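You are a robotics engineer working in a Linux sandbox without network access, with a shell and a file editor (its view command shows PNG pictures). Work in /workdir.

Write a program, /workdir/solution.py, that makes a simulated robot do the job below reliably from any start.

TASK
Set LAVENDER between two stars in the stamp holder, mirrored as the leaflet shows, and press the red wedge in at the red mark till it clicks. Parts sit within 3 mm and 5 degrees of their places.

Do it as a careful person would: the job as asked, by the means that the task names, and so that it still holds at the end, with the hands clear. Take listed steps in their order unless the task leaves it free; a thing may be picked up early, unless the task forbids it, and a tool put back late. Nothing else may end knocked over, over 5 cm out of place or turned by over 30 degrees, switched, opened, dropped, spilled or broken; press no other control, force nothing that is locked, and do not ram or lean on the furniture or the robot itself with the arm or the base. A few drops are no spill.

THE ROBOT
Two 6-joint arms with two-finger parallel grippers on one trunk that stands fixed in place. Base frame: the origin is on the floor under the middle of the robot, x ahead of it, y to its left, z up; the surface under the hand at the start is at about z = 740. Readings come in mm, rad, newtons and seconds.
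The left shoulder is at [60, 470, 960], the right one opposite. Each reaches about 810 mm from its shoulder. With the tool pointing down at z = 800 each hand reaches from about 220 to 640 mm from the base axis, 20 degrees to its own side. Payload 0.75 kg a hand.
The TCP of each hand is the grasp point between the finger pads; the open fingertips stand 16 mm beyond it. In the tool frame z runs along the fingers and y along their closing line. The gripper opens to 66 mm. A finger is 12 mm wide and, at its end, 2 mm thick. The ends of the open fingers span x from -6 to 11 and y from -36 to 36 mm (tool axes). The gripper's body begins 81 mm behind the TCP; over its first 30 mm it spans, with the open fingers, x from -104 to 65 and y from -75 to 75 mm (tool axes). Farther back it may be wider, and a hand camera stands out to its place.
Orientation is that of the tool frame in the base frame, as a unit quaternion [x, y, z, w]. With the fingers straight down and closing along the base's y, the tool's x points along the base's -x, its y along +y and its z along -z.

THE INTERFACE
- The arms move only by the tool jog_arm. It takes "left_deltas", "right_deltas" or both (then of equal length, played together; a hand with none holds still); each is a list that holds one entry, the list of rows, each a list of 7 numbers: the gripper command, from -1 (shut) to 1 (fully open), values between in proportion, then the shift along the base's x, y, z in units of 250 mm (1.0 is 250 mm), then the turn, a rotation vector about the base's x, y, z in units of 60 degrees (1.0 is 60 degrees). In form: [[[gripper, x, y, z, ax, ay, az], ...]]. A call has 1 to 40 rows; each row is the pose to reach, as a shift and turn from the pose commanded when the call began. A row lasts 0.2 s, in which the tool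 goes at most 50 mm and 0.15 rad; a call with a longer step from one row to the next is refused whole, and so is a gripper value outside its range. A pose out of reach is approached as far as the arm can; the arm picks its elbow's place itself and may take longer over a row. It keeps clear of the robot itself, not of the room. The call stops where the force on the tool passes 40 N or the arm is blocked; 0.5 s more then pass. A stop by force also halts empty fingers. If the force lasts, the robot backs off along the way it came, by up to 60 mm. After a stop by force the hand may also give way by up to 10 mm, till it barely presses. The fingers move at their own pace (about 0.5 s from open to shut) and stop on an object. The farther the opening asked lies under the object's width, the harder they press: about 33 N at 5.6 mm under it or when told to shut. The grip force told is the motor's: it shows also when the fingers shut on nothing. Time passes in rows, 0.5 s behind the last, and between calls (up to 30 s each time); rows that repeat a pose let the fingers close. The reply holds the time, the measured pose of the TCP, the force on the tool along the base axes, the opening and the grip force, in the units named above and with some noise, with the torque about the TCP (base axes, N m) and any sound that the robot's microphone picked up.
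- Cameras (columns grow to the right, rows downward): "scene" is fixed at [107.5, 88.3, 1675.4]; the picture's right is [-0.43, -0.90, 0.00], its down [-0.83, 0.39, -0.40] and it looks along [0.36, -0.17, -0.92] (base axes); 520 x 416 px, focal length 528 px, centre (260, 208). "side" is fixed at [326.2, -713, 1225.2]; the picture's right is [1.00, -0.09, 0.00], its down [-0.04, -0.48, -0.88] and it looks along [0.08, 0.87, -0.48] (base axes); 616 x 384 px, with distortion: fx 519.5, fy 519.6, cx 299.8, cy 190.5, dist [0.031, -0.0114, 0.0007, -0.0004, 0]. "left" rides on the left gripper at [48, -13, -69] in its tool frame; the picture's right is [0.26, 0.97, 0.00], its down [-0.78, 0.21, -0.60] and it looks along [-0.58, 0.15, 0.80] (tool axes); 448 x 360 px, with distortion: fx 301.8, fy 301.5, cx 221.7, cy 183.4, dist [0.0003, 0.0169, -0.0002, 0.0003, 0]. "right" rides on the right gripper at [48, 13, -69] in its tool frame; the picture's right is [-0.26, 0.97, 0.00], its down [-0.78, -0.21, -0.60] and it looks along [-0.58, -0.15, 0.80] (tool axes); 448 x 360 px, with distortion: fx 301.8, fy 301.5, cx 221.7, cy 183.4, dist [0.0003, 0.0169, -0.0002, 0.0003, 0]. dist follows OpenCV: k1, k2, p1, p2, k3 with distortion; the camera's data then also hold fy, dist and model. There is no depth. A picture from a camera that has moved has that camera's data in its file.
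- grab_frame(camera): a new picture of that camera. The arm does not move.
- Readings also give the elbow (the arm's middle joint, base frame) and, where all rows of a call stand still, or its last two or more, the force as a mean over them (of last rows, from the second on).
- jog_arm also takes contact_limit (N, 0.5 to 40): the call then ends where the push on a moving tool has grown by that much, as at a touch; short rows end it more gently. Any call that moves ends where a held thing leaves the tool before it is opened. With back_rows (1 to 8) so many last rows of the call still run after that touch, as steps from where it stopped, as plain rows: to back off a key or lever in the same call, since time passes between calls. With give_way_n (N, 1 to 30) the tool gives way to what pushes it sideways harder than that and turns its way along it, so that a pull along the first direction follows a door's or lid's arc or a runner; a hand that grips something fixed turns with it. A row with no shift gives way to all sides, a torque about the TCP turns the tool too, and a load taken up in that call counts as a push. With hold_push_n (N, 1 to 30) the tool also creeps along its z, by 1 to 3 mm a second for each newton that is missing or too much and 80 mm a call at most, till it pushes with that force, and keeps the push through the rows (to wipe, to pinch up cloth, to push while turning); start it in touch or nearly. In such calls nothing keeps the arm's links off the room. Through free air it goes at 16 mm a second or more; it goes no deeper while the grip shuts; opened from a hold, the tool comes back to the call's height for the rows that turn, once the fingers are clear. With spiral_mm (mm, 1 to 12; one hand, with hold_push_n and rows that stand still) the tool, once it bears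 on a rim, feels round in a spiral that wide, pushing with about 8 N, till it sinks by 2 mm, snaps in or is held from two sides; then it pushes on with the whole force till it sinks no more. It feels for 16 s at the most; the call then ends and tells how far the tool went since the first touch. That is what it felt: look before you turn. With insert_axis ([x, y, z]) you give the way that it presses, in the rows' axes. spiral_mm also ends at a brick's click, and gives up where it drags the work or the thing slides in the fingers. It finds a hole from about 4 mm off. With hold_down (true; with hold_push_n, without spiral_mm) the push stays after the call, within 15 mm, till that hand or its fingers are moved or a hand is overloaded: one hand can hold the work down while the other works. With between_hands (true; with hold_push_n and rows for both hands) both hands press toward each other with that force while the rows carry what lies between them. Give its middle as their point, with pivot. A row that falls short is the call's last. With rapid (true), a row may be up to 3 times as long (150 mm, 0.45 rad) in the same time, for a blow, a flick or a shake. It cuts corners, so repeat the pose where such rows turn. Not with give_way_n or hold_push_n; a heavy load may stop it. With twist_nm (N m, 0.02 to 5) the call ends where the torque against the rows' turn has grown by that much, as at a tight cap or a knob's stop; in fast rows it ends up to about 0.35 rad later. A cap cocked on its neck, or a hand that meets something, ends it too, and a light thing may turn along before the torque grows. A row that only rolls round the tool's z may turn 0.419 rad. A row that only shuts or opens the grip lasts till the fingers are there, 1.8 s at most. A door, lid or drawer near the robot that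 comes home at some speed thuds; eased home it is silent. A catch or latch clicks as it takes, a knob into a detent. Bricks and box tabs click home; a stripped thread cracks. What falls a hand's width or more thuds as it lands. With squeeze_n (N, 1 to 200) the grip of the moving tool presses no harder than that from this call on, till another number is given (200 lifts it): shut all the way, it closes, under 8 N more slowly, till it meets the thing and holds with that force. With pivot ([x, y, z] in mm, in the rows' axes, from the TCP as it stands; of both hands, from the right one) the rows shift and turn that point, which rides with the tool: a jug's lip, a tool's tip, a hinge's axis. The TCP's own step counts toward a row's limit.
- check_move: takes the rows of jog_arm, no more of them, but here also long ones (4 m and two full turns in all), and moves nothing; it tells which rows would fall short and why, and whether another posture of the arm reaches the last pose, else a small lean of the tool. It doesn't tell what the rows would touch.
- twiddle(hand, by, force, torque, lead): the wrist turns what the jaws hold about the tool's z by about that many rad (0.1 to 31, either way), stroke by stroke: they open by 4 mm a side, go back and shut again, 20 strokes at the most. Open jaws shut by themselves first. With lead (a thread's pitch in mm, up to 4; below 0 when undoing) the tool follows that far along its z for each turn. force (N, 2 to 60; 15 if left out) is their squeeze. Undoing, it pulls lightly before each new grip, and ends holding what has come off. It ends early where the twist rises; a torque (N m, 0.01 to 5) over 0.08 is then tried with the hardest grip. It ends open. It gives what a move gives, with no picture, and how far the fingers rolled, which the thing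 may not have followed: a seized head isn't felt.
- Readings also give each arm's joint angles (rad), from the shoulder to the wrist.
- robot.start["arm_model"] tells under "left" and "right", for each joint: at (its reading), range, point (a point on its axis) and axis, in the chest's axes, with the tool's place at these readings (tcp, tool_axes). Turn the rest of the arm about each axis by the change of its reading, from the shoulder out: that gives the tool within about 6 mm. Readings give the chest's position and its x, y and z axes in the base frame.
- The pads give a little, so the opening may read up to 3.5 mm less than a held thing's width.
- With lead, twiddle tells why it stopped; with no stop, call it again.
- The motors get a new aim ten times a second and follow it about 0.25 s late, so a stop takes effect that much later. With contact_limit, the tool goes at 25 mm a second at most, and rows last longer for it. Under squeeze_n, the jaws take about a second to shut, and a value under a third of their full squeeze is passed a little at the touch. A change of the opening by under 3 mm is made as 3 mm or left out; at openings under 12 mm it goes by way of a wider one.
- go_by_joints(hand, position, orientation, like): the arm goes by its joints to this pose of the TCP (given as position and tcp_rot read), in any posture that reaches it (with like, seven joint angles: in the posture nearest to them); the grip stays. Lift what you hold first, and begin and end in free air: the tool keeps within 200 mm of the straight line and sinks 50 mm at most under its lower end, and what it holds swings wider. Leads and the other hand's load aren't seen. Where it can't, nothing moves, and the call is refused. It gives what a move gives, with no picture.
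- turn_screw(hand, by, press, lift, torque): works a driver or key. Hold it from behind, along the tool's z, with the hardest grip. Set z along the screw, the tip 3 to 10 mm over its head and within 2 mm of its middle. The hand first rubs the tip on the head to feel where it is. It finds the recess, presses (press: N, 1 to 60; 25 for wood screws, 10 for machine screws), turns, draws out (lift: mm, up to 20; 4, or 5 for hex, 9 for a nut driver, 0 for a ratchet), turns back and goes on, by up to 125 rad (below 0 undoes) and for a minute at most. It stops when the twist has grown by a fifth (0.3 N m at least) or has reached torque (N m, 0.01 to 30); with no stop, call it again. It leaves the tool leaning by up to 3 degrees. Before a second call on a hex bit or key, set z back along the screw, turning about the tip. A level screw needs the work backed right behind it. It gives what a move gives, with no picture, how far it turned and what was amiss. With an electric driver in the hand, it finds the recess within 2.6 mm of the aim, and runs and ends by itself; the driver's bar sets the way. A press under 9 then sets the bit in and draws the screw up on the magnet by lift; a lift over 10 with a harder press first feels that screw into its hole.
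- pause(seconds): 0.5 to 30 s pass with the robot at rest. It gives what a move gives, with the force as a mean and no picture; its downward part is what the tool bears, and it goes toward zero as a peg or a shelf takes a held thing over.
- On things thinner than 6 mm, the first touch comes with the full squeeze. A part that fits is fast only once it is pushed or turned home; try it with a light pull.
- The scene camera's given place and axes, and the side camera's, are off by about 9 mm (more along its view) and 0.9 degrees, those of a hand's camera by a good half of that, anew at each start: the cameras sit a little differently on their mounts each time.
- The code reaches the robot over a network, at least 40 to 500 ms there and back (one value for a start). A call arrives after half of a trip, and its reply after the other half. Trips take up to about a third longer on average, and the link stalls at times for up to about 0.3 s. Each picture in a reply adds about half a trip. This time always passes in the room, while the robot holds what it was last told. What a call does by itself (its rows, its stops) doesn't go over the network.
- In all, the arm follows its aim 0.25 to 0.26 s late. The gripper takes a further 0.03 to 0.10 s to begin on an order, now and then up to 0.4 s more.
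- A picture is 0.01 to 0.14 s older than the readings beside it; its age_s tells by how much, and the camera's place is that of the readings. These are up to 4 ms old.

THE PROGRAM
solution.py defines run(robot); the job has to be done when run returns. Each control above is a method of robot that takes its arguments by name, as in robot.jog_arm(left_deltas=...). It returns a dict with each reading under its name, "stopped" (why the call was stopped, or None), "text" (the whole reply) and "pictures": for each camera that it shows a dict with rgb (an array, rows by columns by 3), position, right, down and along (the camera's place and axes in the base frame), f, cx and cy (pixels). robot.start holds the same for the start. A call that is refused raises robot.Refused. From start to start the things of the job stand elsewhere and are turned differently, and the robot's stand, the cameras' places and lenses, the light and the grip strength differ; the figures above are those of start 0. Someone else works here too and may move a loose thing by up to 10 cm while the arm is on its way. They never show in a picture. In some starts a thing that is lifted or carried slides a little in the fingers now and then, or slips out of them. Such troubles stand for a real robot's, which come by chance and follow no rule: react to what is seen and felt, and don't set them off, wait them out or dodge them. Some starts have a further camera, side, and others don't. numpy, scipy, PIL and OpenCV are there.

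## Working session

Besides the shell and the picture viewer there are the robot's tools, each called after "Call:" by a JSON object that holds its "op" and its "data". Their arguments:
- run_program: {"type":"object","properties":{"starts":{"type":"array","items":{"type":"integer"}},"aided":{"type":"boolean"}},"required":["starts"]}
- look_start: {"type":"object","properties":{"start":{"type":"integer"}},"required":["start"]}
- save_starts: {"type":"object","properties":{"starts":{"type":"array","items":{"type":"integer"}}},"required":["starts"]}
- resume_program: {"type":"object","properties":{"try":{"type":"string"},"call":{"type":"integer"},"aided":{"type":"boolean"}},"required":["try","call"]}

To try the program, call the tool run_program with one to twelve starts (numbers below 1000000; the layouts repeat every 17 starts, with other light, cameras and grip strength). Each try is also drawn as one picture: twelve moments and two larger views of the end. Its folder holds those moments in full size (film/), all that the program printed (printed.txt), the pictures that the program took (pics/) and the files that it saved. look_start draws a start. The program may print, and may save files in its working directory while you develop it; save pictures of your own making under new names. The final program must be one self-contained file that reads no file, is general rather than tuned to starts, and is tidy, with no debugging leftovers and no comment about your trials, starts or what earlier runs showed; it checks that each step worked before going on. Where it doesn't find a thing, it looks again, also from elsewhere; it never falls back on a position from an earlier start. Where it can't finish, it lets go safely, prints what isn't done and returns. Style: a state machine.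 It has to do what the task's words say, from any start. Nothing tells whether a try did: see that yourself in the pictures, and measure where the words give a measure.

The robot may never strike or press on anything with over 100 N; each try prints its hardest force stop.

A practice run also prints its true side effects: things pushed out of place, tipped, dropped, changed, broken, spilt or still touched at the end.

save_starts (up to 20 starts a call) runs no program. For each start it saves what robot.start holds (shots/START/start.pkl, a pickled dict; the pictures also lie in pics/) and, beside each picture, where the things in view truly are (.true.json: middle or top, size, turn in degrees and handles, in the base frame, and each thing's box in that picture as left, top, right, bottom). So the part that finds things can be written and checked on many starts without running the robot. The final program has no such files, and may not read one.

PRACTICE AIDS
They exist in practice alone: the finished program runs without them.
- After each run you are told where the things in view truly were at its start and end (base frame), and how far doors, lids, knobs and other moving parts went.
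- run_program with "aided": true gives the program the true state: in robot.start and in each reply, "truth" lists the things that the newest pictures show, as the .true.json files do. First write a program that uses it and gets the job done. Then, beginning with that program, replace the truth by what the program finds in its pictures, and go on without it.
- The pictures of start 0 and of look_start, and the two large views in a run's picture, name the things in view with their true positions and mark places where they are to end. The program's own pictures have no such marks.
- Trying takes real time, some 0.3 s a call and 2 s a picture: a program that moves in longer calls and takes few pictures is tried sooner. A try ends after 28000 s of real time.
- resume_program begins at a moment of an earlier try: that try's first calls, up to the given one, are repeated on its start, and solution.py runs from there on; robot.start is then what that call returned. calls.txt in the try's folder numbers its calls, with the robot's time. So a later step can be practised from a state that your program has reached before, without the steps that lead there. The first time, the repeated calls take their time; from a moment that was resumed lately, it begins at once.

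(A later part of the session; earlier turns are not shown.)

```bash
cd /workdir && sed -n 1,330p src/p4_world.py
```

```text
# ---------------------------------------------------------------- the map

ARM_STATES = len(ERROR_SPREAD)
PIXEL_AXES = np.eye(2)
# Where to look for a held thing: shifted along the tool's x and z and turned between the pads.
SLIDES = [frame(rot_y(turn), PAD_MIDDLE + (x, 0, z)) @ frame(position=-PAD_MIDDLE)
          for x, z, turn in grid((-6, 0, 6), (-5, 0, 5), (-14 * DEG, 0, 14 * DEG))]
LEAFLET_CORNERS = np.vstack([grid((-8, 200), (-LEAFLET_HALF_WIDTH - 15, LEAFLET_HALF_WIDTH + 15), (0,)),
                             grid((100,), (-LEAFLET_HALF_WIDTH - 15, LEAFLET_HALF_WIDTH + 15), (LEAFLET_HEIGHT,))])


def middle_equations(view, body, blob):
    """Like Edges.equations, for the middle of a blob."""
    point = np.tile(body.position, (2, 1))
    gradients = view.gradients(point, PIXEL_AXES)
    weights = np.full(2, (1 + 1.5 * view.scale(body.position)) ** -2)
    return (view.project(body.position) - blob.middle, weights, np.c_[gradients, np.zeros((2, 3))],
            -np.c_[gradients, np.cross(point - view.eye, gradients)])


def overlap(view, body, blob):
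    """Intersection over union of a body's outline and a blob."""
    hull = cv2.convexHull(view.project(body.corners()).astype(np.float32))
    seen = blob.hull.astype(np.float32)
    common = cv2.intersectConvexConvex(hull, seen)[0]
    return common / (cv2.contourArea(hull) + cv2.contourArea(seen) - common)


def find_pose(view, body, blob, others):
    """Finds on which side a small thing rests and how it is turned."""
    trials = []
    for favour, rest in ((0.04, RESTS[0]), (0, RESTS[1]), (0, RESTS[3])):
        place = view.on_plane(blob.middle, body.resting(rest, (0, 0))[2, 3])[0]
        guesses = []
        for yaw in range(0, 180, 10):
            body.pose = body.resting(rot_z(yaw * DEG) @ rest, place)
            guesses.append((overlap(view, body, blob), body.pose))
        body.pose = max(guesses, key=lambda guess: guess[0])[1]
        support = fit_body(view, body, others, (3, 3, 0.5, 0.01, 0.01, 0.2), 2.5 * view.scale(place) + 1)
        trials.append((0.5 * support + overlap(view, body, blob) + favour, support, body.pose, rest))
    _, support, pose, rest = max(trials, key=lambda trial: trial[0])
    turn = pose[:3, :3] @ rest.T
    body.pose = body.resting(rot_z(math.atan2(turn[1, 0], turn[0, 0])) @ rest, pose[:3, 3])
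    body.posed = support > 0.5


def read_block(view, body, others):
    """Finds out on which end of a block its letter is and, if that is the top, reads it."""
    towards = apply(inv(body.pose), view.eye)
    end = math.copysign(1, towards[2])
    facing = (abs(towards[2]) - BLOCK_HALF[2]) / norm(towards)
    face = apply(body.pose, grid(np.linspace(-6, 6, 13), np.linspace(-9, 9, 19), (end * BLOCK_HALF[2],)))
    sharpness = min(view.scale(body.position) * facing, 2.0)
    if (facing < 0.3 or sharpness < 0.55 or not view.shows(face).all()
            or any(other.hides(view.eye, face).any() for other in others if other is not body)):
        return
    dark, bright = np.percentile(sample(view.rgb[..., 0], view.project(face)[None]), (8, 85))
    if sharpness > body.letter_end_seen:
        body.letter_end_seen = sharpness
        if (dark < 0.68 * bright) != (end > 0):
            body.pose = body.resting(body.pose[:3, :3] @ RESTS[5], body.position)
    if not body.upright or sharpness < 0.75:
        return
    (best, (letter, turned)), (second, _) = sorted((score, key) for key, (score, _)
                                                   in match_letters(view, body.pose).items())[:-3:-1]
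    certainty = (best - second) * sharpness * (best > 0.68)
    if certainty > max(0.04, 0.6 * body.certainty):
        body.letter, body.certainty = letter, certainty
        body.pose = body.pose @ frame(rot_z(math.pi * turned))


def letter_fit(view, body, slack):
    """How well a block's own letter matches its top, and how far it lies off the middle."""
    return match_letters(view, body.pose, slack, [(body.letter, False)])[body.letter, False]


def slide_between(seat, other):
    """How far a thing has slid in the fingers; 1 is the least that is surely not an error of measurement."""
    step = step_between(seat, other)
    return math.hypot(norm(step[:3]) / 3.5, norm(step[3:]) / (7 * DEG))


def read_wedge(view, body, others):
    """Gathers evidence for which end of the wedge is the thin one."""
    if body.certainty > 0.8 or view.scale(body.position) < 1.0 or view.shows(body.corners()).sum() < 7:
        return
    poses, fits = (body.pose, body.pose @ frame(rot_x(math.pi))), []
    for body.pose in poses:
        fit_body(view, body, others, (1.5, 1.5, 1.0, 0.02, 0.02, 0.06), 5)
        fits.append(Edges(view, body, others, 4).agreement())
    evidence = body.certainty + (fits[0] - fits[1]) * (max(fits) > 0.6)
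    body.pose, body.certainty = poses[int(evidence < 0)], abs(evidence)


def find_leaflet(view):
    """The leaflet's foot as a frame, x into the leaflet: the nearest long edge between table and white paper."""
    paper = cv2.morphologyEx((view.labels == WHITE).astype(np.uint8), cv2.MORPH_OPEN, square(3))
    table = cv2.morphologyEx((view.labels == TABLE).astype(np.uint8), cv2.MORPH_OPEN, square(5))
    rim = cv2.dilate(paper, square(3)) & cv2.dilate(table, square(5)) & (1 - paper)
    points = view.on_plane(np.argwhere(rim)[:, ::-1], TABLE_Z)[:, :2]
    points = points[(points[:, 0] > WORK_AREA[0][0]) & (norm(points, axis=1) < 1300)]
    lines = []
    for yaw in np.arange(-45, 45.1, 1) * DEG:
        depth, side = (points @ rot_z(yaw)[:2, :2]).T
        for foot in np.arange(350, 900, 3):
            bins = np.unique(np.round(side[abs(depth - foot) < 3] / 10)) * 10
            if len(bins) > 25:
                within = abs(bins - bins[:, None] - LEAFLET_HALF_WIDTH) <= LEAFLET_HALF_WIDTH
                lines.append((within.sum(1).max(), foot, yaw, bins[within[within.sum(1).argmax()]]))
    lines = [line for line in lines if line[0] > 25]
    if not lines:
        return None
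    poses = [(count, frame(rot_z(yaw), rot_z(yaw) @ (foot, (bins[0] + bins[-1]) / 2, TABLE_Z)))
             for count, foot, yaw, bins in lines]
    return max(poses, key=lambda entry: entry[0] - entry[1][0, 3] / 8)[1]


def find_holder(view):
    """The holder's pose from a picture that shows all of it, x towards the red mark."""
    for blob in [blob for mask in (view.labels == BROWN, view.labels != TABLE)
                 for blob in sorted(view.patches(mask), key=lambda blob: -blob.count)]:
        outline = view.on_plane(blob.hull, TABLE_Z + 1.4 * HOLDER_HALF[2])[:, :2]
        middle, sides, angle = cv2.minAreaRect(outline.astype(np.float32))
        if not (175 < max(sides) < 250 and 30 < min(sides) < 85 and blob.on_table() > 0.35):
            continue
        poses = [frame(rot_z((angle + 90 * (sides[1] > sides[0]) + turn) * DEG), (*middle, TABLE_Z + HOLDER_HALF[2]))
                 for turn in (0, 180)]
        mark = grid((MARK_X - 14, MARK_X + 14), (-14, 14), (HOLDER_HALF[2],))
        reds = [view.share(view.silhouette(apply(pose, mark)) > 0, RED) for pose in poses]
        if max(reds) > 2 * min(reds) + 0.03:
            return poses[np.argmax(reds)]
    return None


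class World:
    """The things and the arms' errors, with their joint covariance."""

    def __init__(self, robot):
        self.robot = robot
        self.errors = np.zeros((len(HANDS), ARM_STATES))
        self.arms = {hand: Arm(robot, hand, errors) for hand, errors in zip(HANDS, self.errors)}
        self.last_posture = {hand: np.zeros(6) for hand in HANDS}
        self.covariance = np.diag(np.tile(ERROR_SPREAD, len(HANDS)) ** 2)
        self.bodies = []
        self.holder = self.leaflet = None
        self.row = []
        self.held = None

    # -- bookkeeping

    def states(self, thing):
        if isinstance(thing, Arm):
            return HANDS.index(thing.hand) * ARM_STATES + np.arange(ARM_STATES)
        return self.errors.size + 3 * self.bodies.index(thing) + np.arange(3)

    def add(self, body, doubt, turn_doubt=0.3):
        self.bodies.append(body)
        self.covariance = np.pad(self.covariance, (0, 3))
        self.doubt(body, doubt, turn_doubt)

    def doubt(self, body, doubt, turn_doubt):
        self.covariance[self.states(body), self.states(body)] += np.square([doubt, doubt, turn_doubt])

    def remove(self, body):
        states = self.states(body)
        self.covariance = np.delete(np.delete(self.covariance, states, 0), states, 1)
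        self.bodies.remove(body)
        if body is self.holder:
            self.holder = None

    def add_to_row(self, body, seat):
        """A thing that is slid to its seat pushes those before it along."""
        body.seat = seat
        self.row.append(body)
        for before, after in zip(self.row[-2::-1], self.row[::-1]):
            before.seat[0, 3] = min(before.seat[0, 3], after.seat[0, 3] - after.half[0] - before.half[0])

    def loose(self):
        return [body for body in self.bodies if body is not self.holder]

    def everything(self):
        """All bodies, with those in the holder and in a hand brought up to date."""
        carried = [(body, self.holder.pose) for body in self.row if self.holder]
        if self.held:
            carried.append((self.held, self.held.arm.tool()))
        for body, carrier in carried:
            body.pose = carrier @ body.seat
        return self.bodies + [body for body, _ in carried]

    def shift(self, step):
        self.errors += step[:self.errors.size].reshape(self.errors.shape)
        for body, (x, y, yaw) in zip(self.bodies, step[self.errors.size:].reshape(-1, 3)):
            body.pose = nudged(body.pose, (x, y, 0, 0, 0, yaw))

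    # -- the scene camera

    def scan(self):
        """Compares the map with a picture of the scene camera, and adds and drops things to suit it."""
        view = View(self.robot.grab_frame(camera="scene")["pictures"]["scene"])
        leaflet = find_leaflet(view)
        if leaflet is not None:
            self.leaflet = leaflet
        blobs = view.islands()
        self.align_scene(view, blobs)
        self.track_holder(view)
        for body in self.loose():
            if view.shows(body.corners()).all() and view.share(view.silhouette(body.corners()) > 0, TABLE) > 0.65:
                self.remove(body)
        self.discover(view, blobs, 4)
        self.discover_touching(view)
        return view

    def align_scene(self, view, blobs):
        """Corrects the scene camera's pose by the things that the hand cameras have placed."""
        start, x, spread = view.pose, np.zeros(6), np.r_[[9.0] * 3, [DEG] * 3]
        for limit in (20, 12, 8):
            rows = [middle_equations(view, body, blob) for body in self.loose() for blob in blobs
                    if body.posed and blob.material == body.material and norm(blob.place() - body.position) < limit]
            if rows:
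                misses, weights, _, by_camera = map(np.concatenate, zip(*rows))
                by_x = by_camera * spread
                x -= np.linalg.solve(by_x.T * weights @ by_x + np.eye(6), by_x.T * weights @ misses + x)
                view.pose = nudged(start, spread * x)

    # -- what the map doesn't explain

    def outlines(self, view, bodies, margin=0.0):
        """The part of a picture that these bodies take up."""
        mask = np.zeros_like(view.labels)
        for body in bodies:
            mask |= view.silhouette(apply(body.pose, CORNERS * (body.extent() + margin)))
        return mask

    def red_mark(self, view):
        return view.silhouette(apply(self.holder.pose, grid((MARK_X - 9, MARK_X + 9), (-15, 15), HOLDER_HALF[2:])))

    def explained(self, view):
        """The part of a picture that the fingers, the leaflet and the small things take up."""
        mask = view.covered | self.outlines(view, [body for body in self.everything() if body is not self.holder], 3)
        return mask if self.leaflet is None else mask | view.silhouette(apply(self.leaflet, LEAFLET_CORNERS))

    def holder_has_moved(self, view):
        """Whether a picture shows the table in the holder's place, or the holder elsewhere."""
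        free = self.explained(view) == 0
        bare = free & (view.labels == TABLE) & (self.outlines(view, [self.holder], -3) > 0)
        brown = free & (view.labels == BROWN) & (self.outlines(view, [self.holder], 6) == 0)
        return (bare.sum() > 500 * view.scale(self.holder.position) ** 2
                or any(blob.area() * blob.fill > 1000 and blob.on_table() > 0.25 for blob in view.patches(brown)))

    def track_holder(self, view):
        """Places the holder anew if it has moved; it drops off the map until a picture shows all of it."""
        pose = find_holder(view)
        if self.holder:
            step = np.zeros(6) if pose is None else step_between(self.holder.pose, pose)
            if norm(step[:3]) > 9 or abs(step[5]) > 5 * DEG or (pose is None and self.holder_has_moved(view)):
                self.remove(self.holder)
        if not self.holder and pose is not None:
            self.holder = Body(BROWN, pose[:3, 3])
            self.holder.pose, self.holder.posed = pose, True
            self.add(self.holder, 5, 2.5 * DEG)

    def leftovers(self, view):
        """The wooden and red patches of a picture that nothing on the map explains."""
        free = self.explained(view) == 0
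        letter_stroke = square(int(4 * view.focal[0] / (view.eye[2] - TABLE_Z)) | 1)
        wood = cv2.morphologyEx(np.uint8((view.labels == WOOD) & (view.light > 0.85)), cv2.MORPH_CLOSE, letter_stroke)
        red = view.labels == RED
        if self.holder:
            free &= self.red_mark(view) == 0
            red &= (view.light > 0.75) | (self.outlines(view, [self.holder], 2) == 0)
        # Glare on the holder passes for pale wood.
        return [blob for mask in (wood > 0, red) for blob in view.patches(mask & free) if blob.area() < 5000
                and (blob.material == RED or blob.material and view.surely_wood[blob.mask > 0].mean() > 0.05)]

    def on_holder(self, blob):
        point = blob.view.on_plane(blob.middle, RIM_Z + 10)[0]
        return bool(self.holder) and (abs(apply(inv(self.holder.pose), point)) < self.holder.half + 3)[:2].all()

    def discover_touching(self, view):
        """Adds the things on the table that don't stand free in this picture."""
        self.discover(view, [blob for blob in self.leftovers(view)
                             if blob.on_table() > 0.3 and not self.on_holder(blob)], 6)

    def discover(self, view, blobs, doubt):
        """Adds a thing for each blob that no known thing explains. Tells whether there was one."""
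        known = self.outlines(view, self.everything())
        fresh = [blob for blob in blobs if (blob.mask & known).sum() < 0.3 * blob.count
                 and (self.leaflet is None or self.leaflet_distances(blob.place()[None])[0] > 5)]
        for blob in fresh:
            self.add(Body(blob.material, blob.place()), doubt)
        return bool(fresh)

    # -- the hand cameras

    def look(self, arm):
        """Takes a picture with a hand's camera and brings the map up to date with it."""
        view = arm.picture()
        self.loosen(arm)
        if self.held and self.held.arm is arm:
            self.measure_held(view)
        blobs = view.islands()
        for last in (False, False, True):
            total, covariance, edges = self.adjust(arm, view, blobs)
            upset = self.drop_doubtful(view, edges)
            if last or not upset:
                self.apply_doubts(upset, covariance)
                break
            self.shift(-total)
            self.apply_doubts(upset, self.covariance)
            view.pose = arm.tool() @ arm.mount
        if self.discover(view, blobs, 4):
            _, self.covariance, edges = self.adjust(arm, view, blobs)
        view.supports = {found.body: found.support() for found in edges if found.expected >= 8}  # dbg
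        for body in self.loose():
            if body.posed:
                (read_block if body.material == WOOD else read_wedge)(view, body, self.everything())
        return view

    def loosen(self, arm):
        """The local part of an arm's errors fades as the arm leaves the posture of its last picture."""
        kept = 0.97 * math.exp(-norm((arm.joints - self.last_posture[arm.hand]) / 0.6) ** 2)
        self.last_posture[arm.hand] = arm.joints
        states = self.states(arm)[LOCAL_ERRORS]
        arm.errors[LOCAL_ERRORS] *= kept
        self.covariance[states] *= kept
        self.covariance[:, states] *= kept
        self.covariance[states, states] += (1 - kept ** 2) * ERROR_SPREAD[LOCAL_ERRORS] ** 2

    def place_camera(self, arm, view):
        """Sets the view's pose from the arm's errors; returns how it moves with them."""
```

```bash
cd /workdir && sed -n 330,540p src/p4_world.py
```

```text
        """Sets the view's pose from the arm's errors; returns how it moves with them."""
        def camera(errors):
            return true_tool(arm.hand, arm.joints, errors) @ arm.mount
        view.pose = camera(arm.errors)
        return slopes(camera, arm.errors)

    def by_state(self, arm, by_errors, body, equations):
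        _, _, by_body, by_camera = equations
        slope = np.zeros((len(by_body), len(self.covariance)))
        slope[:, self.states(arm)] = by_camera @ by_errors
        slope[:, self.states(body)] = by_body[:, [0, 1, 5]]
        return slope

    def pair_up(self, arm, view, blobs):
        """The set of pairs of thing and blob that agrees best with the map, grown from every likely first pair."""
        by_errors = self.place_camera(arm, view)
        bodies = [body for body in self.loose() if view.local(body.position)[2] > 40
                  and (abs(view.project(body.position) - view.centre) < view.size).all()]
        if not bodies or not blobs:
            return []
        rows = [middle_equations(view, body, blobs[0]) for body in bodies]
        slope = np.vstack([self.by_state(arm, by_errors, body, row) for body, row in zip(bodies, rows)])
        prior = slope @ self.covariance @ slope.T + np.diag(1 / np.concatenate([row[1] for row in rows]))
        middles = np.array([blob.middle for blob in blobs])
        alike = np.array([[body.material == blob.material for blob in blobs] for body in bodies])
        index = np.arange(2 * len(bodies)).reshape(-1, 2)

        def distances(expected, spread):
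            misses = middles - expected[index][:, None]
            return np.einsum("ija,iab,ijb->ij", misses, inv(spread[index[:, :, None], index[:, None]]), misses)

        start = view.project(np.array([body.position for body in bodies])).ravel()
        best = (0, [])
        for seed in np.argwhere(alike & (distances(start, prior) < 12)):
            expected, spread, free, pairs, score = start, prior, alike.copy(), [], 0
            i, j = seed
            while True:
                costs = np.where(free, distances(expected, spread), np.inf)
                if pairs:
                    i, j = np.unravel_index(costs.argmin(), costs.shape)
                if costs[i, j] > 12:
                    break
                gain = spread[:, index[i]] @ inv(spread[np.ix_(index[i], index[i])])
                expected = expected + gain @ (middles[j] - expected[index[i]])
                spread = spread - gain @ spread[index[i]] + 1e-6 * np.eye(len(spread))
                free[i], free[:, j] = False, False
                pairs.append((bodies[i], blobs[j]))
                score += 14 - costs[i, j]
            best = max(best, (score, pairs), key=lambda entry: entry[0])
        return best[1]

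    def adjust(self, arm, view, blobs):
        """Fits the state to a picture: first to the blobs' middles, then to ever closer edges."""
        pairs = self.pair_up(arm, view, blobs)
        prior, total = inv(self.covariance), np.zeros(len(self.covariance))

        def improve(edges):
            by_errors = self.place_camera(arm, view)
            information, pull = prior.copy(), prior @ total
            for body, rows in ([(body, middle_equations(view, body, blob)) for body, blob in pairs]
                               + [(found.body, found.equations()) for found in edges]):
                slope = self.by_state(arm, by_errors, body, rows)
                information += slope.T * rows[1] @ slope
                pull += slope.T * rows[1] @ rows[0]
            step = -np.linalg.solve(information, pull)
            self.shift(step)
            total[:] += step
            return inv(information), self.place_camera(arm, view)

        improve([])
        covariance, by_errors = improve([])
        for body, blob in pairs:
            if not body.posed and view.scale(body.position) > 0.95:
                before = body.position.copy()
                find_pose(view, body, blob, [other for other in self.everything() if other.posed])
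                total[self.states(body)[:2]] += (body.position - before)[:2]
        reaches = {}
        for body in self.bodies:
            near = view.local(body.corners())[:, 2]
            if body.posed and 50 < near.max() and near.min() < 420:
                edges = Edges(view, body, self.everything(), 2)
                if len(edges.points) > 5:
                    slope = self.by_state(arm, by_errors, body, edges.equations())
                    doubt = np.sqrt(np.percentile((slope @ covariance * slope).sum(1), 80))
                    reaches[body] = min(2 + 3 * doubt, 22 if body is self.holder else 6 * view.scale(body.position))
        edges = []
        for turn in range(len(narrowing(max([2, *reaches.values()])))):
            others = self.everything()
            edges = [Edges(view, body, others, max(2.0, reach * 0.6 ** turn)) for body, reach in reaches.items()]
            improve(edges)
            covariance, _ = improve(edges)
        return total, (covariance + covariance.T) / 2, edges

    def drop_doubtful(self, view, edges):
        """The things that the picture doesn't show where the map has them, each with whether it is gone outright."""
        upset = {found.body: False for found in edges if found.expected >= 14 and found.support() < 0.4}
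        for body in self.loose():
            if view.shows(body.corners(), 8).sum() >= 6 and view.scale(body.position) > 0.7:
                inner = apply(body.pose, CORNERS * (body.half * 0.7 if body.posed else 12))
                if view.share(view.silhouette(inner) > view.covered, TABLE) > (0.6 if body.posed else 0.9):
                    upset[body] = True
        return upset

    def apply_doubts(self, upset, covariance):
        self.covariance = covariance
        for body, gone in upset.items():
            if gone:
                self.remove(body)
            elif body is self.holder:
                self.doubt(body, 5, 3 * DEG)
            else:
                self.doubt(body, 5, 0.3)
                body.forget()

    def measure_held(self, view):
        """Finds how the held thing sits between the fingers."""
        body, tool = self.held, self.held.arm.tool()
        others = self.everything()
        if not body.posed:
            view.covered |= self.outlines(view, [body], 3)
            return
        fingers = view.covered
        if body.material == RED and self.holder:
            view.covered = fingers | self.red_mark(view)
        axes = tool[:3, :3] @ rot_y(body.grasp_pitch)

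        def trial(seat, spread, reach, toll):
            body.pose = tool @ seat
            support = fit_body(view, body, others, spread, reach, axes)
            detail = letter_fit(view, body, 0.5)[0] if body.letter else Edges(view, body, others, 2).agreement()
            seat = inv(tool) @ body.pose
            return support + detail - toll * (3 + slide_between(body.seat, seat)), support, seat

        # Too little shows of a wedge that was taken upright to tell its height better than the grasp does.
        end_on = body.material == RED and abs(body.seat[:3, 2] @ rot_y(body.grasp_pitch)[:, 2]) > 0.9
        height_doubt, reach, enough = (0.1, 10, 1.35) if end_on else (1.5, 7, 1.6)
        best = trial(body.seat, (1.5, 0.4, height_doubt, 0.015, 0.04, 0.015), reach, 0.0)
        first = best  # dbg
        for _ in range(3):
            if best[0] > enough:
                break
            slid = max((trial(slide @ best[2], (3, 0.4, 3, 0.015, 0.1, 0.015), 12, 0.05) for slide in SLIDES),
                       key=lambda result: result[0])
            if slid[0] < best[0] + 0.02:
                break
            best = slid
        dbg('   held', 'first', np.round(first[:2], 2), 'best', np.round([*best[:2], slide_between(body.seat, best[2])], 2))
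        view.covered = fingers
        if best[1] > 0.5:
            body.seat = best[2]

    def is_seated(self, view, body):
        """Whether a thing of the row is in its place; None if that is hidden. A letter tells just where it sits."""
        others = [other for other in self.everything() if other is not body]
        top = apply(body.pose, grid((-5, 0, 5), (-8, 0, 8), body.extent()[2:]))
        if not view.shows(top).all() or any(other.hides(view.eye, top).any() for other in others):
            return None
        if body.material == RED:
            return self.measure_wedge(view)
        score, (x, y) = letter_fit(view, body, 7)
        dbg('   row', body.letter, round(score, 2), 'at', round(body.seat[0, 3] + x, 1), y)
        if score < 0.72 or abs(y) > 2.5:
            return False
        body.seat = shifted(body.seat, (x, 0, 0))
        return True

    def measure_wedge(self, view):
        """Finds how the wedge stands in the slot, where it has some play. Tells as is_seated whether it is there."""
        wedge, others, view = self.row[-1], self.everything(), copy.copy(view)
        view.covered = view.covered | self.red_mark(view)
        support = fit_body(view, wedge, others, (2, 0.3, 0.5, 0.01, 0.05, 0.01), 14, self.holder.pose[:3, :3])
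        agreement = Edges(view, wedge, others, 2).agreement()
        head = view.silhouette(apply(wedge.pose, grid((-4.5, 4.5), (-9, 9), wedge.half[2] - np.array([0, 6]))))
        around = self.outlines(view, [wedge], (25, 20, 0)) > (self.outlines(view, [wedge], 1.5) | view.covered)
        red_around = (around & (view.labels == RED) & (view.light > 0.75)).sum() / view.scale(wedge.position) ** 2
        dbg('   wedge', np.round([support, agreement, view.share(head > 0, RED), red_around], 2), apply(inv(self.holder.pose) @ wedge.pose, (0, 0, 17)))
        if view.share(head > 0, RED) < 0.75 or red_around > 30:
            return False
        if support > 0.5 and agreement > 0.6:
            wedge.seat = inv(self.holder.pose) @ wedge.pose
        return True if agreement > 0.6 else None

    # -- room to move

    def leaflet_distances(self, points):
        depth, side, height = apply(inv(self.leaflet), points).T
        before = height * math.sin(LEAFLET_LEAN) - depth * math.cos(LEAFLET_LEAN)
        return np.max([before, abs(side) - LEAFLET_HALF_WIDTH, height - LEAFLET_HEIGHT], 0)

    def room(self, points, obstacles):
        """The least distance of these points from the furniture, the leaflet and these bodies."""
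        least = min(points[:, 2].min() - TABLE_Z, WALL_X - points[:, 0].max(),
                    np.max([points[:, 0] - STAND_EDGE_X, points[:, 2] - STAND_Z], 0).min())
        if self.leaflet is not None:
            least = min(least, self.leaflet_distances(points).min() - 6)
        low = points[points[:, 2] < TABLE_Z + 100]
        for body in obstacles if len(low) else ():
            if norm(low[:, :2] - body.position[:2], axis=1).min() < norm(body.half) + 50:
                least = min(least, body.distances(low).min())
        return min(least, 45.0)

    def clearance(self, tool, opening, handled=None):
        """The room round the gripper; the fingers may touch the handled thing and pass along the row."""
        others = [body for body in self.everything() if body is not self.held and body is not handled]
        beside = [body for body in others if handled is None or body not in self.row]
        return min(self.room(apply(tool, finger_points(opening)), beside),
                   self.room(apply(tool, GRIPPER_BODY), others) - 7)
```

```bash
cd /workdir && cat src/p5_plan.py
```

```text
# ---------------------------------------------------------------- planning

POINTING_DOWN = np.diag([-1.0, 1.0, -1.0])
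GRASP_DEPTH = 8.0
PITCHES = (0, 12, -12, 22, -22, 30, -30, 36, -36, 45, -45, 52, -52)
SPARE_OPENING = 14.0
GRAB_OPENING = 50.0
HOVER = 38.0


class Grasp:
    """A hand and its tool's pose in the frame of the thing that it holds."""

    def __init__(self, arm, body, rest, quarter, pitch):
        half = abs(rest) @ body.half
        turn = rot_z(quarter * 90 * DEG) @ POINTING_DOWN @ rot_y(pitch * DEG)
        tip = np.array([0, 0, max(half[2] - GRASP_DEPTH, 0)])
        self.arm, self.pitch = arm, pitch
        self.tool = frame(rest.T) @ frame(turn, tip - turn @ PAD_MIDDLE)
        self.width = 2 * half[1 - quarter % 2]
        self.over_row = math.asin(self.tool[0, 2]) / DEG
        if body.material == WOOD and self.slot_cost() < math.inf:
            self.tool = shifted(self.tool, (max(self.over_row / 5, 2), 0, 0))

    def slot_cost(self):
        """How ill the grasp suits the slot.

        Fingers that lean over the row have to hold a block near its far side, and a low camera sees little.
        """
        if abs(self.tool[1, 1]) < 0.9 or self.tool[2, 2] > 0 or not -53 < self.over_row < 37:
            return math.inf
        return (max(self.over_row - 12, 0) / 10) ** 2 + 2 * (self.pitch < 0)


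def grasps_of(world, body, rests):
    return [Grasp(arm, body, rest, quarter, pitch)
            for arm in world.arms.values() for rest in rests for quarter in range(4) for pitch in PITCHES]


def hover_over(tool):
    """Where the tool waits and looks before it goes down to this pose."""
    way = np.array([0, 0, 1]) - tool[:3, 2]
    return shifted(tool, HOVER * way / way[2])


def effort(world, body, arm, tool, opening, spare=5.0):
    """How awkward it is to have the tool at this pose, with room for the hover; infinite where it can't be."""
    if tool[2, 2] > -0.52 - 0.01 * spare or abs(tool[2, 1]) > 0.1:
        return math.inf
    q = arm.reaches(tool, spare)
    if q is None or arm.reaches(hover_over(tool), spare) is None:
        return math.inf
    room = world.clearance(tool, opening, body) + 0.5 * (5 - spare)
    if room < 0.8:
        return math.inf
    stretch = norm(wrist_offset(arm.hand, tool))
    return ((math.acos(min(-tool[2, 2], 1)) / (30 * DEG)) ** 2 + max(0, stretch - 560) / 20 + 2 / room
            + max(0, abs(q[5]) - 2.6) + max(0, 0.6 - q[4]) * 3)


def free_spots(world, body, count=5):
    """Places on the table with room round them, spread over what the arms reach."""
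    places = grid(np.arange(310, 560, 20), np.arange(-420, 421, 20), (TABLE_Z + 13,))
    others = [other for other in world.bodies if other is not body]
    room = np.min([other.distances(places) for other in others] + [np.full(len(places), 70)], 0)
    spots = []
    for wish in ((350, 0), (360, 90), (360, -90), (390, 260), (390, -260))[:count]:
        scores = room - 0.25 * norm(places[:, :2] - wish, axis=1) - 1000 * (room < 30)
        for spot in spots:
            scores -= 1000 * (norm(places - spot, axis=1) < 45)
        spots.append(places[scores.argmax()])
    return spots


def table_poses(world, body, rests):
    return [body.resting(rot_z(yaw * DEG) @ rest, spot)
            for spot in free_spots(world, body) for rest in rests for yaw in range(0, 360, 30)]


def place_along_slot(index):
    """Where the middle of the row's next thing belongs when there are so many before it."""
    start = -SLOT_HALF_LENGTH + 2 * BLOCK_HALF[0] * index
    return start + BLOCK_HALF[0] if index < len(ROW) else (start + SLOT_HALF_LENGTH) / 2


def seat_in_slot(body, x):
    return frame(position=(x, 0, HOLDER_HALF[2] - SLOT_DEPTH + body.half[2]))


def slot_goals(holder_pose, body, index):
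    """A thing's place in the row and, at a cost, places from which the blocks after it can push it there."""
    return [(holder_pose @ seat_in_slot(body, place_along_slot(index) + 4 + short), short / 4)
            for short in (0, 12, 24, 36) if short <= 12 * max(0, len(ROW) - 3 - index)]


def slot_in_reach(world, holder_pose, spare):
    """Whether the arms could set the rest of the row with the holder in this pose."""
    block = Body(WOOD, (0, 0))
    grasps = [grasp for grasp in grasps_of(world, block, RESTS[:1]) if grasp.slot_cost() < math.inf]
    return all(any(grasp.arm.reaches(goal @ grasp.tool, spare) is not None
                   and world.room(apply(goal @ grasp.tool, GRIPPER_BODY), []) > 10
                   for goal, _ in slot_goals(holder_pose, block, index) for grasp in grasps)
               for index in range(len(world.row), len(ROW) + 1))


def plan_pull(world):
    """The hand, its tool's pose in the holder's frame and the least shift that brings the slot in reach; or None."""
    holder = world.holder
    outline = apply(holder.pose, grid(np.linspace(-1, 1, 22), (-1, 1), (0,)) * holder.half)
    grips = [(arm, frame(turn, (x, 0, HOLDER_HALF[2] - 15) - turn @ PAD_MIDDLE), abs(x) / 40 + (pitch < 0))
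             for arm in world.arms.values() for x in range(-90, 91, 30) for pitch in PITCHES for yaw in (0, math.pi)
             for turn in [rot_z(yaw) @ POINTING_DOWN @ rot_y(pitch * DEG)]]
    for shift in sorted(grid(range(-100, 1, 10), range(-100, 101, 20), (0,)), key=norm)[1:]:
        way = np.linspace(0 * shift, shift, 13)
        if (world.room(np.vstack([outline + step for step in way[2:]]), world.loose()) < 4
                or not slot_in_reach(world, shifted(holder.pose, shift), 14)):
            continue
        options = [(toll + max(effort(world, holder, arm, shifted(holder.pose @ grip, step), FULL_OPENING)
                               for step in way[::3]), arm, grip) for arm, grip, toll in grips]
        cost, arm, grip = min(options, key=lambda option: option[0])
        if cost < math.inf:
            return arm, grip, shift
    return None


class Move:
    """Take a thing with this grasp, as if it stood at one pose, and leave it in another."""

    def __init__(self, cost, body, grasp, source, target):
        self.cost, self.body, self.grasp, self.target = cost, body, grasp, target
        self.taken_at = inv(body.pose) @ source @ grasp.tool


def like_turns(body):
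    """The turns that leave a thing looking the same."""
    twofold = body.material == RED or body.letter in SAME_WHEN_TURNED
    return [frame(rot_z(math.pi * half_turns)) for half_turns in range(1 + twofold)]


def plan_move(world, body, places_in_slot, spare):
    """The next move of a thing towards a place in the slot, given as (pose, cost), else to stand it up; or None.

    It searches backwards from the goals through resting poses on the table.
    """
    goals = places_in_slot or [(pose, 0.0) for pose in table_poses(world, body, RESTS[:1])]
    grasps = grasps_of(world, body, RESTS[:1] if body.upright else RESTS)
    sources = [(nudged(body.pose @ turn, (0, 0, 0, 0, 0, slack * DEG)), abs(slack) / 5)
               for turn in like_turns(body) for slack in (0, 10, -10, 20, -20)]
    stages = [(pose, 5.0) for pose in table_poses(world, body, RESTS[:1] if body.upright else RESTS[:5])]
    poses, tolls = zip(*sources, *stages, *goals)
    keys = list(range(len(poses)))
    here, between, ends = ({key: tolls[key] for key in part} for part in (
        keys[:len(sources)], keys[len(sources):-len(goals)], keys[-len(goals):]))

    @functools.cache
    def cost(key, grasp):
        return effort(world, body, grasp.arm, poses[key] @ grasp.tool, grasp.width + SPARE_OPENING, spare)

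    def cheapest(grasp, places):
        return min(((cost(key, grasp) + toll, key) for key, toll in places.items()), default=(math.inf, None))

    handicaps = {grasp: grasp.slot_cost() if places_in_slot else 0.0 for grasp in grasps}
    best = None
    for _ in range(5):
        onward = {grasp: (leaving + handicap, target) for grasp, handicap in handicaps.items() if handicap < math.inf
                  for leaving, target in [cheapest(grasp, ends)] if leaving < math.inf}
        moves = [Move(taking + leaving, body, grasp, poses[source], poses[target])
                 for grasp, (leaving, target) in onward.items()
                 for taking, source in [cheapest(grasp, here)] if taking < math.inf]
        best = min(filter(None, [best, *moves]), key=lambda move: move.cost, default=None)
        if not onward or (best and best.cost < min(leaving for leaving, _ in onward.values()) + 8):
            break
        ends = {key: total for key, toll in between.items()
                for total in [toll + min(cost(key, grasp) + leaving for grasp, (leaving, _) in onward.items())]
                if total < math.inf}
        handicaps = dict.fromkeys(grasps, 0.0)
    return best


def plan_press(world, body, top):
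    """The hand and the tool's pose, counted from the top of a thing, with a fingertip's corner on it; or None."""
    options = []
    for arm, yaw, pitch in itertools.product(world.arms.values(), range(0, 360, 15), PITCHES[1:-2]):
        turn = rot_z(yaw * DEG) @ POINTING_DOWN @ rot_y(pitch * DEG)
        tool = frame(turn, top - turn @ (PAD_MIDDLE - (math.copysign(4, pitch), 0, 0)))
        cost = min(effort(world, body, arm, tool, 0.0, 12), effort(world, body, arm, tool, 0.0, 3) + 10)
        options.append((cost + 0.5 * (pitch < 0), arm, shifted(tool, -top)))
    cost, arm, tool = min(options, key=lambda option: option[0])
    return (arm, tool) if cost < math.inf else None


def plan_hold(world, blob):
    """Where and at which yaws to grab a blob; a long one may be two things, and is taken across its end."""
    outline = blob.view.on_plane(blob.hull, RIM_Z + 10 if world.on_holder(blob) else TABLE_Z + 16)[:, :2]
    middle, sides, angle = cv2.minAreaRect(outline.astype(np.float32))
    yaw = (angle + 90 * (sides[1] > sides[0])) * DEG
    yaws = [math.atan2(*world.holder.pose[1::-1, 0]), yaw] if world.on_holder(blob) else [yaw]
    along = rot_z(yaws[0])[:2, 0]
    length = np.ptp(outline @ along)
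    if length > 30:
        return middle + along * (length / 2 - 7), (yaws[0], yaws[0] + math.pi)
    return middle, [yaw + quarter * 90 * DEG for yaw in yaws for quarter in range(4)]


def plan_grab(world, body, yaws):
    """The hand and the tool's pose to grab a thing of unknown pose as low as can be, at one of these yaws; or None."""
    others, options = world.everything(), []
    for arm, yaw, pitch in itertools.product(world.arms.values(), yaws, PITCHES[:-2]):
        turn = rot_z(yaw) @ POINTING_DOWN @ rot_y(pitch * DEG)
        tool = frame(turn, (*body.position[:2], TABLE_Z + 6) - turn @ PAD_MIDDLE)
        if arm.reaches(raised(tool, 30), 5) is None:
            continue
        swept = np.vstack([finger_points(opening) for opening in (GRAB_OPENING, 40.0, 30.0, 20.0)])
        height = next((z for z in np.arange(0, 50, 1.5) if world.room(apply(raised(tool, z), swept), others) > 1), None)
        if height is not None:
            tool = raised(tool, height)
            options.append((effort(world, body, arm, tool, GRAB_OPENING) + height / 3, arm, tool))
    cost, arm, tool = min(options, key=lambda option: option[0], default=(math.inf, None, None))
    return (arm, tool) if cost < math.inf else None


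def plan_view(world, arm, point, distance, seen_from, axis=None):
    """A tool pose whose camera shows this point, from above or along an axis, and from a new side; or None."""
    bearing = math.atan2(*(point - SHOULDER[arm.hand])[1::-1])
    sight = arm.mount[:3, :3] @ (0, -0.25, 0.97)
    options = []
    for pitch, swing in itertools.product((20, 10, -5, -20, -35, -50), (0, 45, -45, 90, -90, 135, -135)):
        turn = rot_z(bearing + swing * DEG) @ POINTING_DOWN @ rot_y(pitch * DEG)
        side = -turn @ sight
        worth = min(side[2], 0.96) if axis is None else min(abs(side @ axis), 0.7)
        worth -= abs(swing) / 1500 + sum(0.3 * math.exp(20 * (side @ earlier - 1)) for earlier in seen_from)
        options.append((worth, side, frame(turn, point + distance * side - turn @ arm.mount[:3, 3])))
    for _, side, tool in sorted(options, key=lambda option: -option[0]):
        if side[2] > 0.4 and arm.reaches(tool, 8) is not None and world.clearance(tool, FULL_OPENING) > 25:
            seen_from.append(side)
            return tool
    return None


def lifted(arm, q, height, back):
    """The joint angles with the tool so much higher and nearer to the shoulder."""
    tool = raised(forward(arm.hand, q), height)
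    wrist = wrist_offset(arm.hand, tool)
    back += max(0, norm(wrist) - REACH + 5)
    return inverse(arm.hand, shifted(tool, -back * wrist * (1, 1, 0) / norm(wrist[:2])))


def plan_route(world, arm, goal):
    """Joint angles to pass through on the way to a goal, clear of everything known."""
    held = world.held if world.held and world.held.arm is arm else None
    others = [body for body in world.everything() if body is not held]

    def room(q):
        tool = true_tool(arm.hand, q, arm.errors)
        load = world.room(apply(tool @ held.seat, CORNERS * held.half), others) if held else math.inf
        return min(world.clearance(tool, round(arm.width)), load)

    def least_room(path):
        least = math.inf
        for a, b in zip([arm.joints] + path, path):
            steps = math.ceil(abs(b - a) @ (20, 20, 15, 7, 8, 5)) + 1
            least = min(least, *map(room, np.linspace(a, b, steps + 1)[1:]))
        return least

    enough = min(22.0, room(arm.joints) - 1, room(goal) - 1)
    near = abs(goal - arm.joints).max() < 0.25
    routes = []
    for height, back in ((0, 0), (30, 0), (65, 0), (65, 110), (130, 0), (130, 150), (230, 150))[0 if near else 1:]:
        path = [lifted(arm, q, height, back) for q in (arm.joints, goal) if height] + [goal]
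        if back:
            path = [lifted(arm, arm.joints, 40, 0), *path[:2], lifted(arm, goal, 40, 0), goal]
        routes.append((least_room(path), path))
        if routes[-1][0] >= enough:
            break
    return max(routes, key=lambda route: route[0])[1]


def parking(hand, loaded=False):
    """The joint angles of an arm out of the way; with a load it stays low over the table."""
    side = np.sign(SHOULDER[hand][1])
    if loaded:
        return inverse(hand, frame(POINTING_DOWN, (340, 400 * side, TABLE_Z + 85)))
    return np.array([50 * DEG * side, -0.33, 1.95, 0.0, 1.5, 0.0])
```

```bash
cd /workdir && sed -n 1,300p src/p6_job.py
```

```text
# ---------------------------------------------------------------- the job

State = enum.Enum("State", "PREPARE SURVEY CHOOSE SEARCH PULL PICK FISH CARRY SET_DOWN INSERT INSPECT PRESS "
                           "RECOVER FINISH DONE")

MOST_STEPS, MOST_SETBACKS, MOST_SEARCHES, MOST_PRESSES = 400, 15, 6, 6
EMPTY_WIDTH = 5.0
ENTRY_GAP = 8.0
# The way into the slot, for the lower edge of the tilted thing: across the slot, depth, tilt.
# That edge dips in well clear of its wall and slides up to it, which lines the other edge up.
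OVER_SLOT = (7.6, -4.0, 12 * DEG)
TO_THE_WALL = [(7.6, 4.0, 12 * DEG), (14.0, 6.0, 12 * DEG)]
INTO_SLOT = [(14.0, 7.5, 8 * DEG), (12.5, 8.0, 4 * DEG)]
PRESS_FORCES = (8, 15, 21, 27, 33)


def depth_in_slot(body):
    """How deep the held thing goes before the fingers would meet the rim or the block before it."""
    x, _, z = (apply(inv(body.seat), finger_points(0.0)) + (0, 0, body.half[2])).T
    over_row = z[x < -body.half[0] - 1].min(initial=math.inf) - (2 * BLOCK_HALF[2] - SLOT_DEPTH)
    return float(np.clip(min(z.min() - 2, over_row), 8.0, 11.5))


class Job:
    """The state machine: each state is a method that returns the next state or raises a Setback."""

    def __init__(self, robot):
        self.robot, self.world = robot, World(robot)
        self.arms = self.world.arms
        self.active = self.move = self.target = self.stray = self.first_seat = None
        self.setbacks = self.searches = self.pulls = self.regrasps = self.insertions = self.presses = 0
        self.holder_in_doubt = self.may_fish = False
        self.press_aim, self.trouble = np.zeros(3), ""

    def run(self):
        state = State.PREPARE
        for step in itertools.count():
            dbg('STATE', state.name, len(self.robot.log))
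            try:
                state = getattr(self, state.name.lower())()
            except Exception as setback:
                dbg('SETBACK', setback if isinstance(setback, Setback) else traceback.format_exc())
                self.setbacks, self.trouble = self.setbacks + 1, str(setback)
                state = (State.DONE if state is State.FINISH else
                         State.FINISH if state is State.RECOVER and self.setbacks > MOST_SETBACKS else State.RECOVER)
            if state is State.DONE:
                return
            if step > MOST_STEPS:
                state, self.trouble = State.FINISH, "it takes too many steps"

    # -- moves and looks that the states share

    def is_locked(self):
        return len(self.world.row) > len(ROW) and any(arm.clicked for arm in self.arms.values())

    def is_loaded(self, arm):
        return bool(self.world.held) and self.world.held.arm is arm

    def park(self, arm):
        arm.follow(plan_route(self.world, arm, parking(arm.hand, self.is_loaded(arm))))
        if not arm.command_known:
            arm.anchor_command()
        if self.active is arm and not self.is_loaded(arm):
            self.active = None

    def travel(self, arm, tool):
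        if self.active not in (None, arm):
            self.park(self.active)
        self.active = arm
        arm.follow(plan_route(self.world, arm, arm.joints_for(tool)))

    def release(self, arm):
        if self.is_loaded(arm):
            self.world.held.arm = None
            self.world.held = None
        arm.set_opening(min(arm.width + SPARE_OPENING, FULL_OPENING))
        arm.move(raised(arm.tool(), 15), raised(arm.tool(), HOVER))

    def look(self, arm):
        world = self.world
        view = world.look(arm)
        if self.is_loaded(arm) and arm.width < EMPTY_WIDTH:
            raise Setback("a thing slipped out of the fingers")
        if world.holder and world.holder_has_moved(view):
            raise Setback("the holder isn't where it was")
        return view

    def look_at_holder(self, arm):
        view = self.look(arm)
        if Edges(view, self.world.holder, self.world.everything(), 3).support(2.5) < 0.5:
            raise Setback("the holder isn't seen clearly")
        return view

    def view_from(self, arm, point, distance, seen_from, axis=None):
        tool = plan_view(self.world, arm, point, distance, seen_from, axis)
        if tool is None:
            return None
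        calibrate = not arm.mount_known and not self.is_loaded(arm)
        if not self.is_loaded(arm):
            arm.opening = 40.0 if calibrate else FULL_OPENING
        self.travel(arm, tool)
        if calibrate:
            mount = fit_mount(arm.picture(), arm.hand, arm.width)
            if mount is not None:
                arm.mount, arm.mount_known = mount, True
            arm.set_opening(FULL_OPENING)
        return self.look(arm)

    def nearer_arms(self, point):
        return sorted(self.arms.values(), key=lambda arm: norm(point - SHOULDER[arm.hand]) - 60 * (arm is self.active))

    def view_of(self, point, distance, seen_from, axis=None):
        """A picture of a point, each time from another side and by whichever hand can take it; or None."""
        views = (self.view_from(arm, point, distance + more, seen_from, axis)
                 for more in (0, 75) for arm in self.nearer_arms(point))
        return next(filter(None, views), None)

    def visit_unknown(self, visits):
        """Looks closely, up to so many times in all, at every thing whose pose or letter is in doubt."""
        for _ in range(40):
            unknown = [body for body in self.world.loose() if not body.understood and len(body.seen_from) < visits]
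            if not unknown:
                return
            hand = (self.active or self.arms["left"]).tool()[:3, 3]
            body = min(unknown, key=lambda body: norm(body.position - hand)
                       + 1000 * (self.nearer_arms(body.position)[0] is not self.active))
            lying = body.posed and abs(body.pose[2, 2]) < 0.5
            axis = body.pose[:3, 2 if body.material == WOOD else 1] if lying else None
            if not self.view_of(body.position, 175, body.seen_from, axis):
                body.seen_from.append(np.zeros(3))

    def is_wanted(self, body):
        index = len(self.world.row)
        return body.material == RED if index == len(ROW) else body.letter == ROW[index]

    def slot_goals(self, body):
        return slot_goals(self.world.holder.pose, body, len(self.world.row))

    def lift(self, arm, body, seat):
        body.arm, body.seat = arm, seat
        body.grasp_pitch = math.atan2(*-arm.tool()[2, [0, 2]])
        self.world.held, self.first_seat, self.insertions = body, seat, 0
        arm.move(raised(arm.tool(), 14), hover_over(arm.tool()))
        self.look(arm)

    def needs_regrasp(self):
        return self.regrasps < 3 and slide_between(self.first_seat, self.world.held.seat) > 1.15

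    def cost_of_placing(self, pose):
        body = self.world.held
        return effort(self.world, body, body.arm, pose @ inv(body.seat), body.arm.width + SPARE_OPENING, 0)

    def place_on_table(self):
        """The best pose on the table for the held thing, upright if that can be."""
        poses = table_poses(self.world, self.world.held, RESTS if self.world.held.posed else RESTS[:1])
        costs = [self.cost_of_placing(pose) + 5 * (1 - pose[2, 2]) for pose in poses]
        if min(costs) == math.inf:
            raise Setback("there is no place for the thing in the hand")
        return poses[np.argmin(costs)]

    # -- the states

    def prepare(self):
        for arm in self.arms.values():
            arm.opening = 40.0
            arm.follow([parking(arm.hand)])
            arm.anchor_command()
        self.world.scan()
        return State.SURVEY

    def survey(self):
        """Lets each hand that hasn't yet done so look over its side of the table, which also measures its errors."""
        world = self.world
        for arm in self.arms.values():
            near = sorted(world.loose(), key=lambda body: norm(body.position - SHOULDER[arm.hand]))[:7]
            middle = np.mean([body.position for body in near] or [(450, 0, TABLE_Z)], 0)
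            seen_from = []
            for distance in (300, 220) if not arm.surveyed else ():
                self.view_from(arm, middle, distance, seen_from)
            if world.holder and not arm.surveyed:
                self.view_from(arm, world.holder.position, 230, seen_from)
            arm.surveyed = True
        return State.CHOOSE

    def choose(self):
        """Plans the next move: the row's next thing if it can be had, else whatever may bring it to light."""
        world = self.world
        if self.is_locked():
            return State.FINISH
        if world.holder is None:
            return State.SEARCH
        if self.holder_in_doubt:
            return State.INSPECT
        if len(world.row) > len(ROW):
            return State.PRESS
        self.visit_unknown(2)
        show(world)
        if self.pulls < 3 and not slot_in_reach(world, world.holder.pose, 5):
            self.move = plan_pull(world)
            if self.move:
                return State.PULL
        wanted = [body for body in world.loose() if body.posed and self.is_wanted(body)]
        fallen = [body for body in world.loose() if body.material == WOOD and body.understood and not body.upright]
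        for bodies, spare in itertools.product((wanted, fallen), (5, 1.5)):
            moves = [plan_move(world, body, self.slot_goals(body) if bodies is wanted else None, spare)
                     for body in bodies]
            if any(moves):
                self.move = min(filter(None, moves), key=lambda move: move.cost)
                dbg('MOVE', self.move.body.letter, self.move.body.position.round(), self.move.grasp.arm.hand, self.move.grasp.pitch, 'cost', round(self.move.cost, 1), 'spare', spare, 'to', self.move.target[:3, 3].round())
                return State.PICK
        awkward = wanted + fallen + [body for body in world.loose() if not body.posed]
        if awkward and self.may_fish:
            self.stray, self.may_fish = awkward[self.searches % len(awkward) * (not wanted)].position, False
            return State.FISH
        return State.SEARCH

    def search(self):
        """Looks for what is missing, each time more thoroughly."""
        world = self.world
        self.searches += 1
        if self.searches > MOST_SEARCHES:
            self.trouble = "the holder or the next part can't be found or reached"
            return State.FINISH
        if self.active:
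            self.park(self.active)
        world.scan()
        if self.searches > 1:
            for arm in self.arms.values():
                arm.shunned.clear()
            for body in world.loose():
                if body.letter not in tuple(ROW):
                    body.certainty = 0.0
                    body.seen_from.clear()
        for y, x in grid(range(-400, 501, 180), (360, 590)) if self.searches in (3, 5) else ():
            view = self.view_of(np.array([x, y, TABLE_Z]), 280, [])
            if view and not world.holder:
                world.track_holder(view)
            if view:
                world.discover_touching(view)
        self.visit_unknown(4)
        self.may_fish, self.holder_in_doubt = self.searches > 1, True
        return State.CHOOSE

    def pull(self):
        """Slides the holder over the table to where the arms reach all of its slot."""
        world, holder = self.world, self.world.holder
        arm, grip, shift = self.move
        self.pulls += 1
        dbg('   pull', arm.hand, grip[:3, 3].round(), grip[:3, 2].round(2), shift)
        arm.opening = FULL_OPENING
        self.travel(arm, hover_over(holder.pose @ grip))
        self.look_at_holder(arm)
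        arm.approach(raised(holder.pose @ grip, 24), 3)
        arm.approach(holder.pose @ grip)
        arm.set_opening(0.0)
        if abs(arm.width - 2 * HOLDER_HALF[1]) > 4:
            raise Setback("the fingers didn't get hold of the holder")
        start = arm.tool()
        arm.move(shifted(start, shift), pace=0.1)
        holder.pose = shifted(holder.pose, step_between(start, arm.tool())[:3] * (1, 1, 0))
        world.doubt(holder, 3.0, 2 * DEG)
        self.release(arm)
        return State.INSPECT

    def pick(self):
        world, body, grasp = self.world, self.move.body, self.move.grasp
        arm, planned, letter = grasp.arm, body.pose, body.letter

        def tool():
            return body.pose @ self.move.taken_at

        def is_as_planned():
            self.look(arm)
            step = step_between(planned, body.pose)
            return (body in world.bodies and body.posed and body.letter == letter
                    and norm(step[:3]) < 12 and norm(step[3:]) < 12 * DEG)

        arm.opening = grasp.width + SPARE_OPENING
        self.travel(arm, hover_over(tool()))
        if not is_as_planned() or effort(world, body, arm, tool(), arm.opening, 0) == math.inf:
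            return State.CHOOSE
        arm.approach(raised(tool(), 12), 4)
        if not is_as_planned():
            arm.move(raised(arm.tool(), HOVER - 12))
            return State.CHOOSE
        arm.approach(tool(), 2.5)
        dbg('   pick miss', step_between(arm.tool(), tool())[:3])
        arm.set_opening(0.0)
        if not grasp.width - 4 < arm.width < grasp.width + 1.5:
            dbg('   width', arm.width, grasp.width)
            arm.shunned.append(arm.joints)
            world.doubt(body, 5, 0.3)
            body.forget()
            raise Setback("the fingers didn't get hold")
        world.remove(body)
        self.target = self.move.target
        self.lift(arm, body, frame(grasp.tool[:3, :3].T, (inv(arm.tool()) @ body.pose)[:3, 3] * (1, 0, 1)))
        return State.CARRY

    def fish(self):
```

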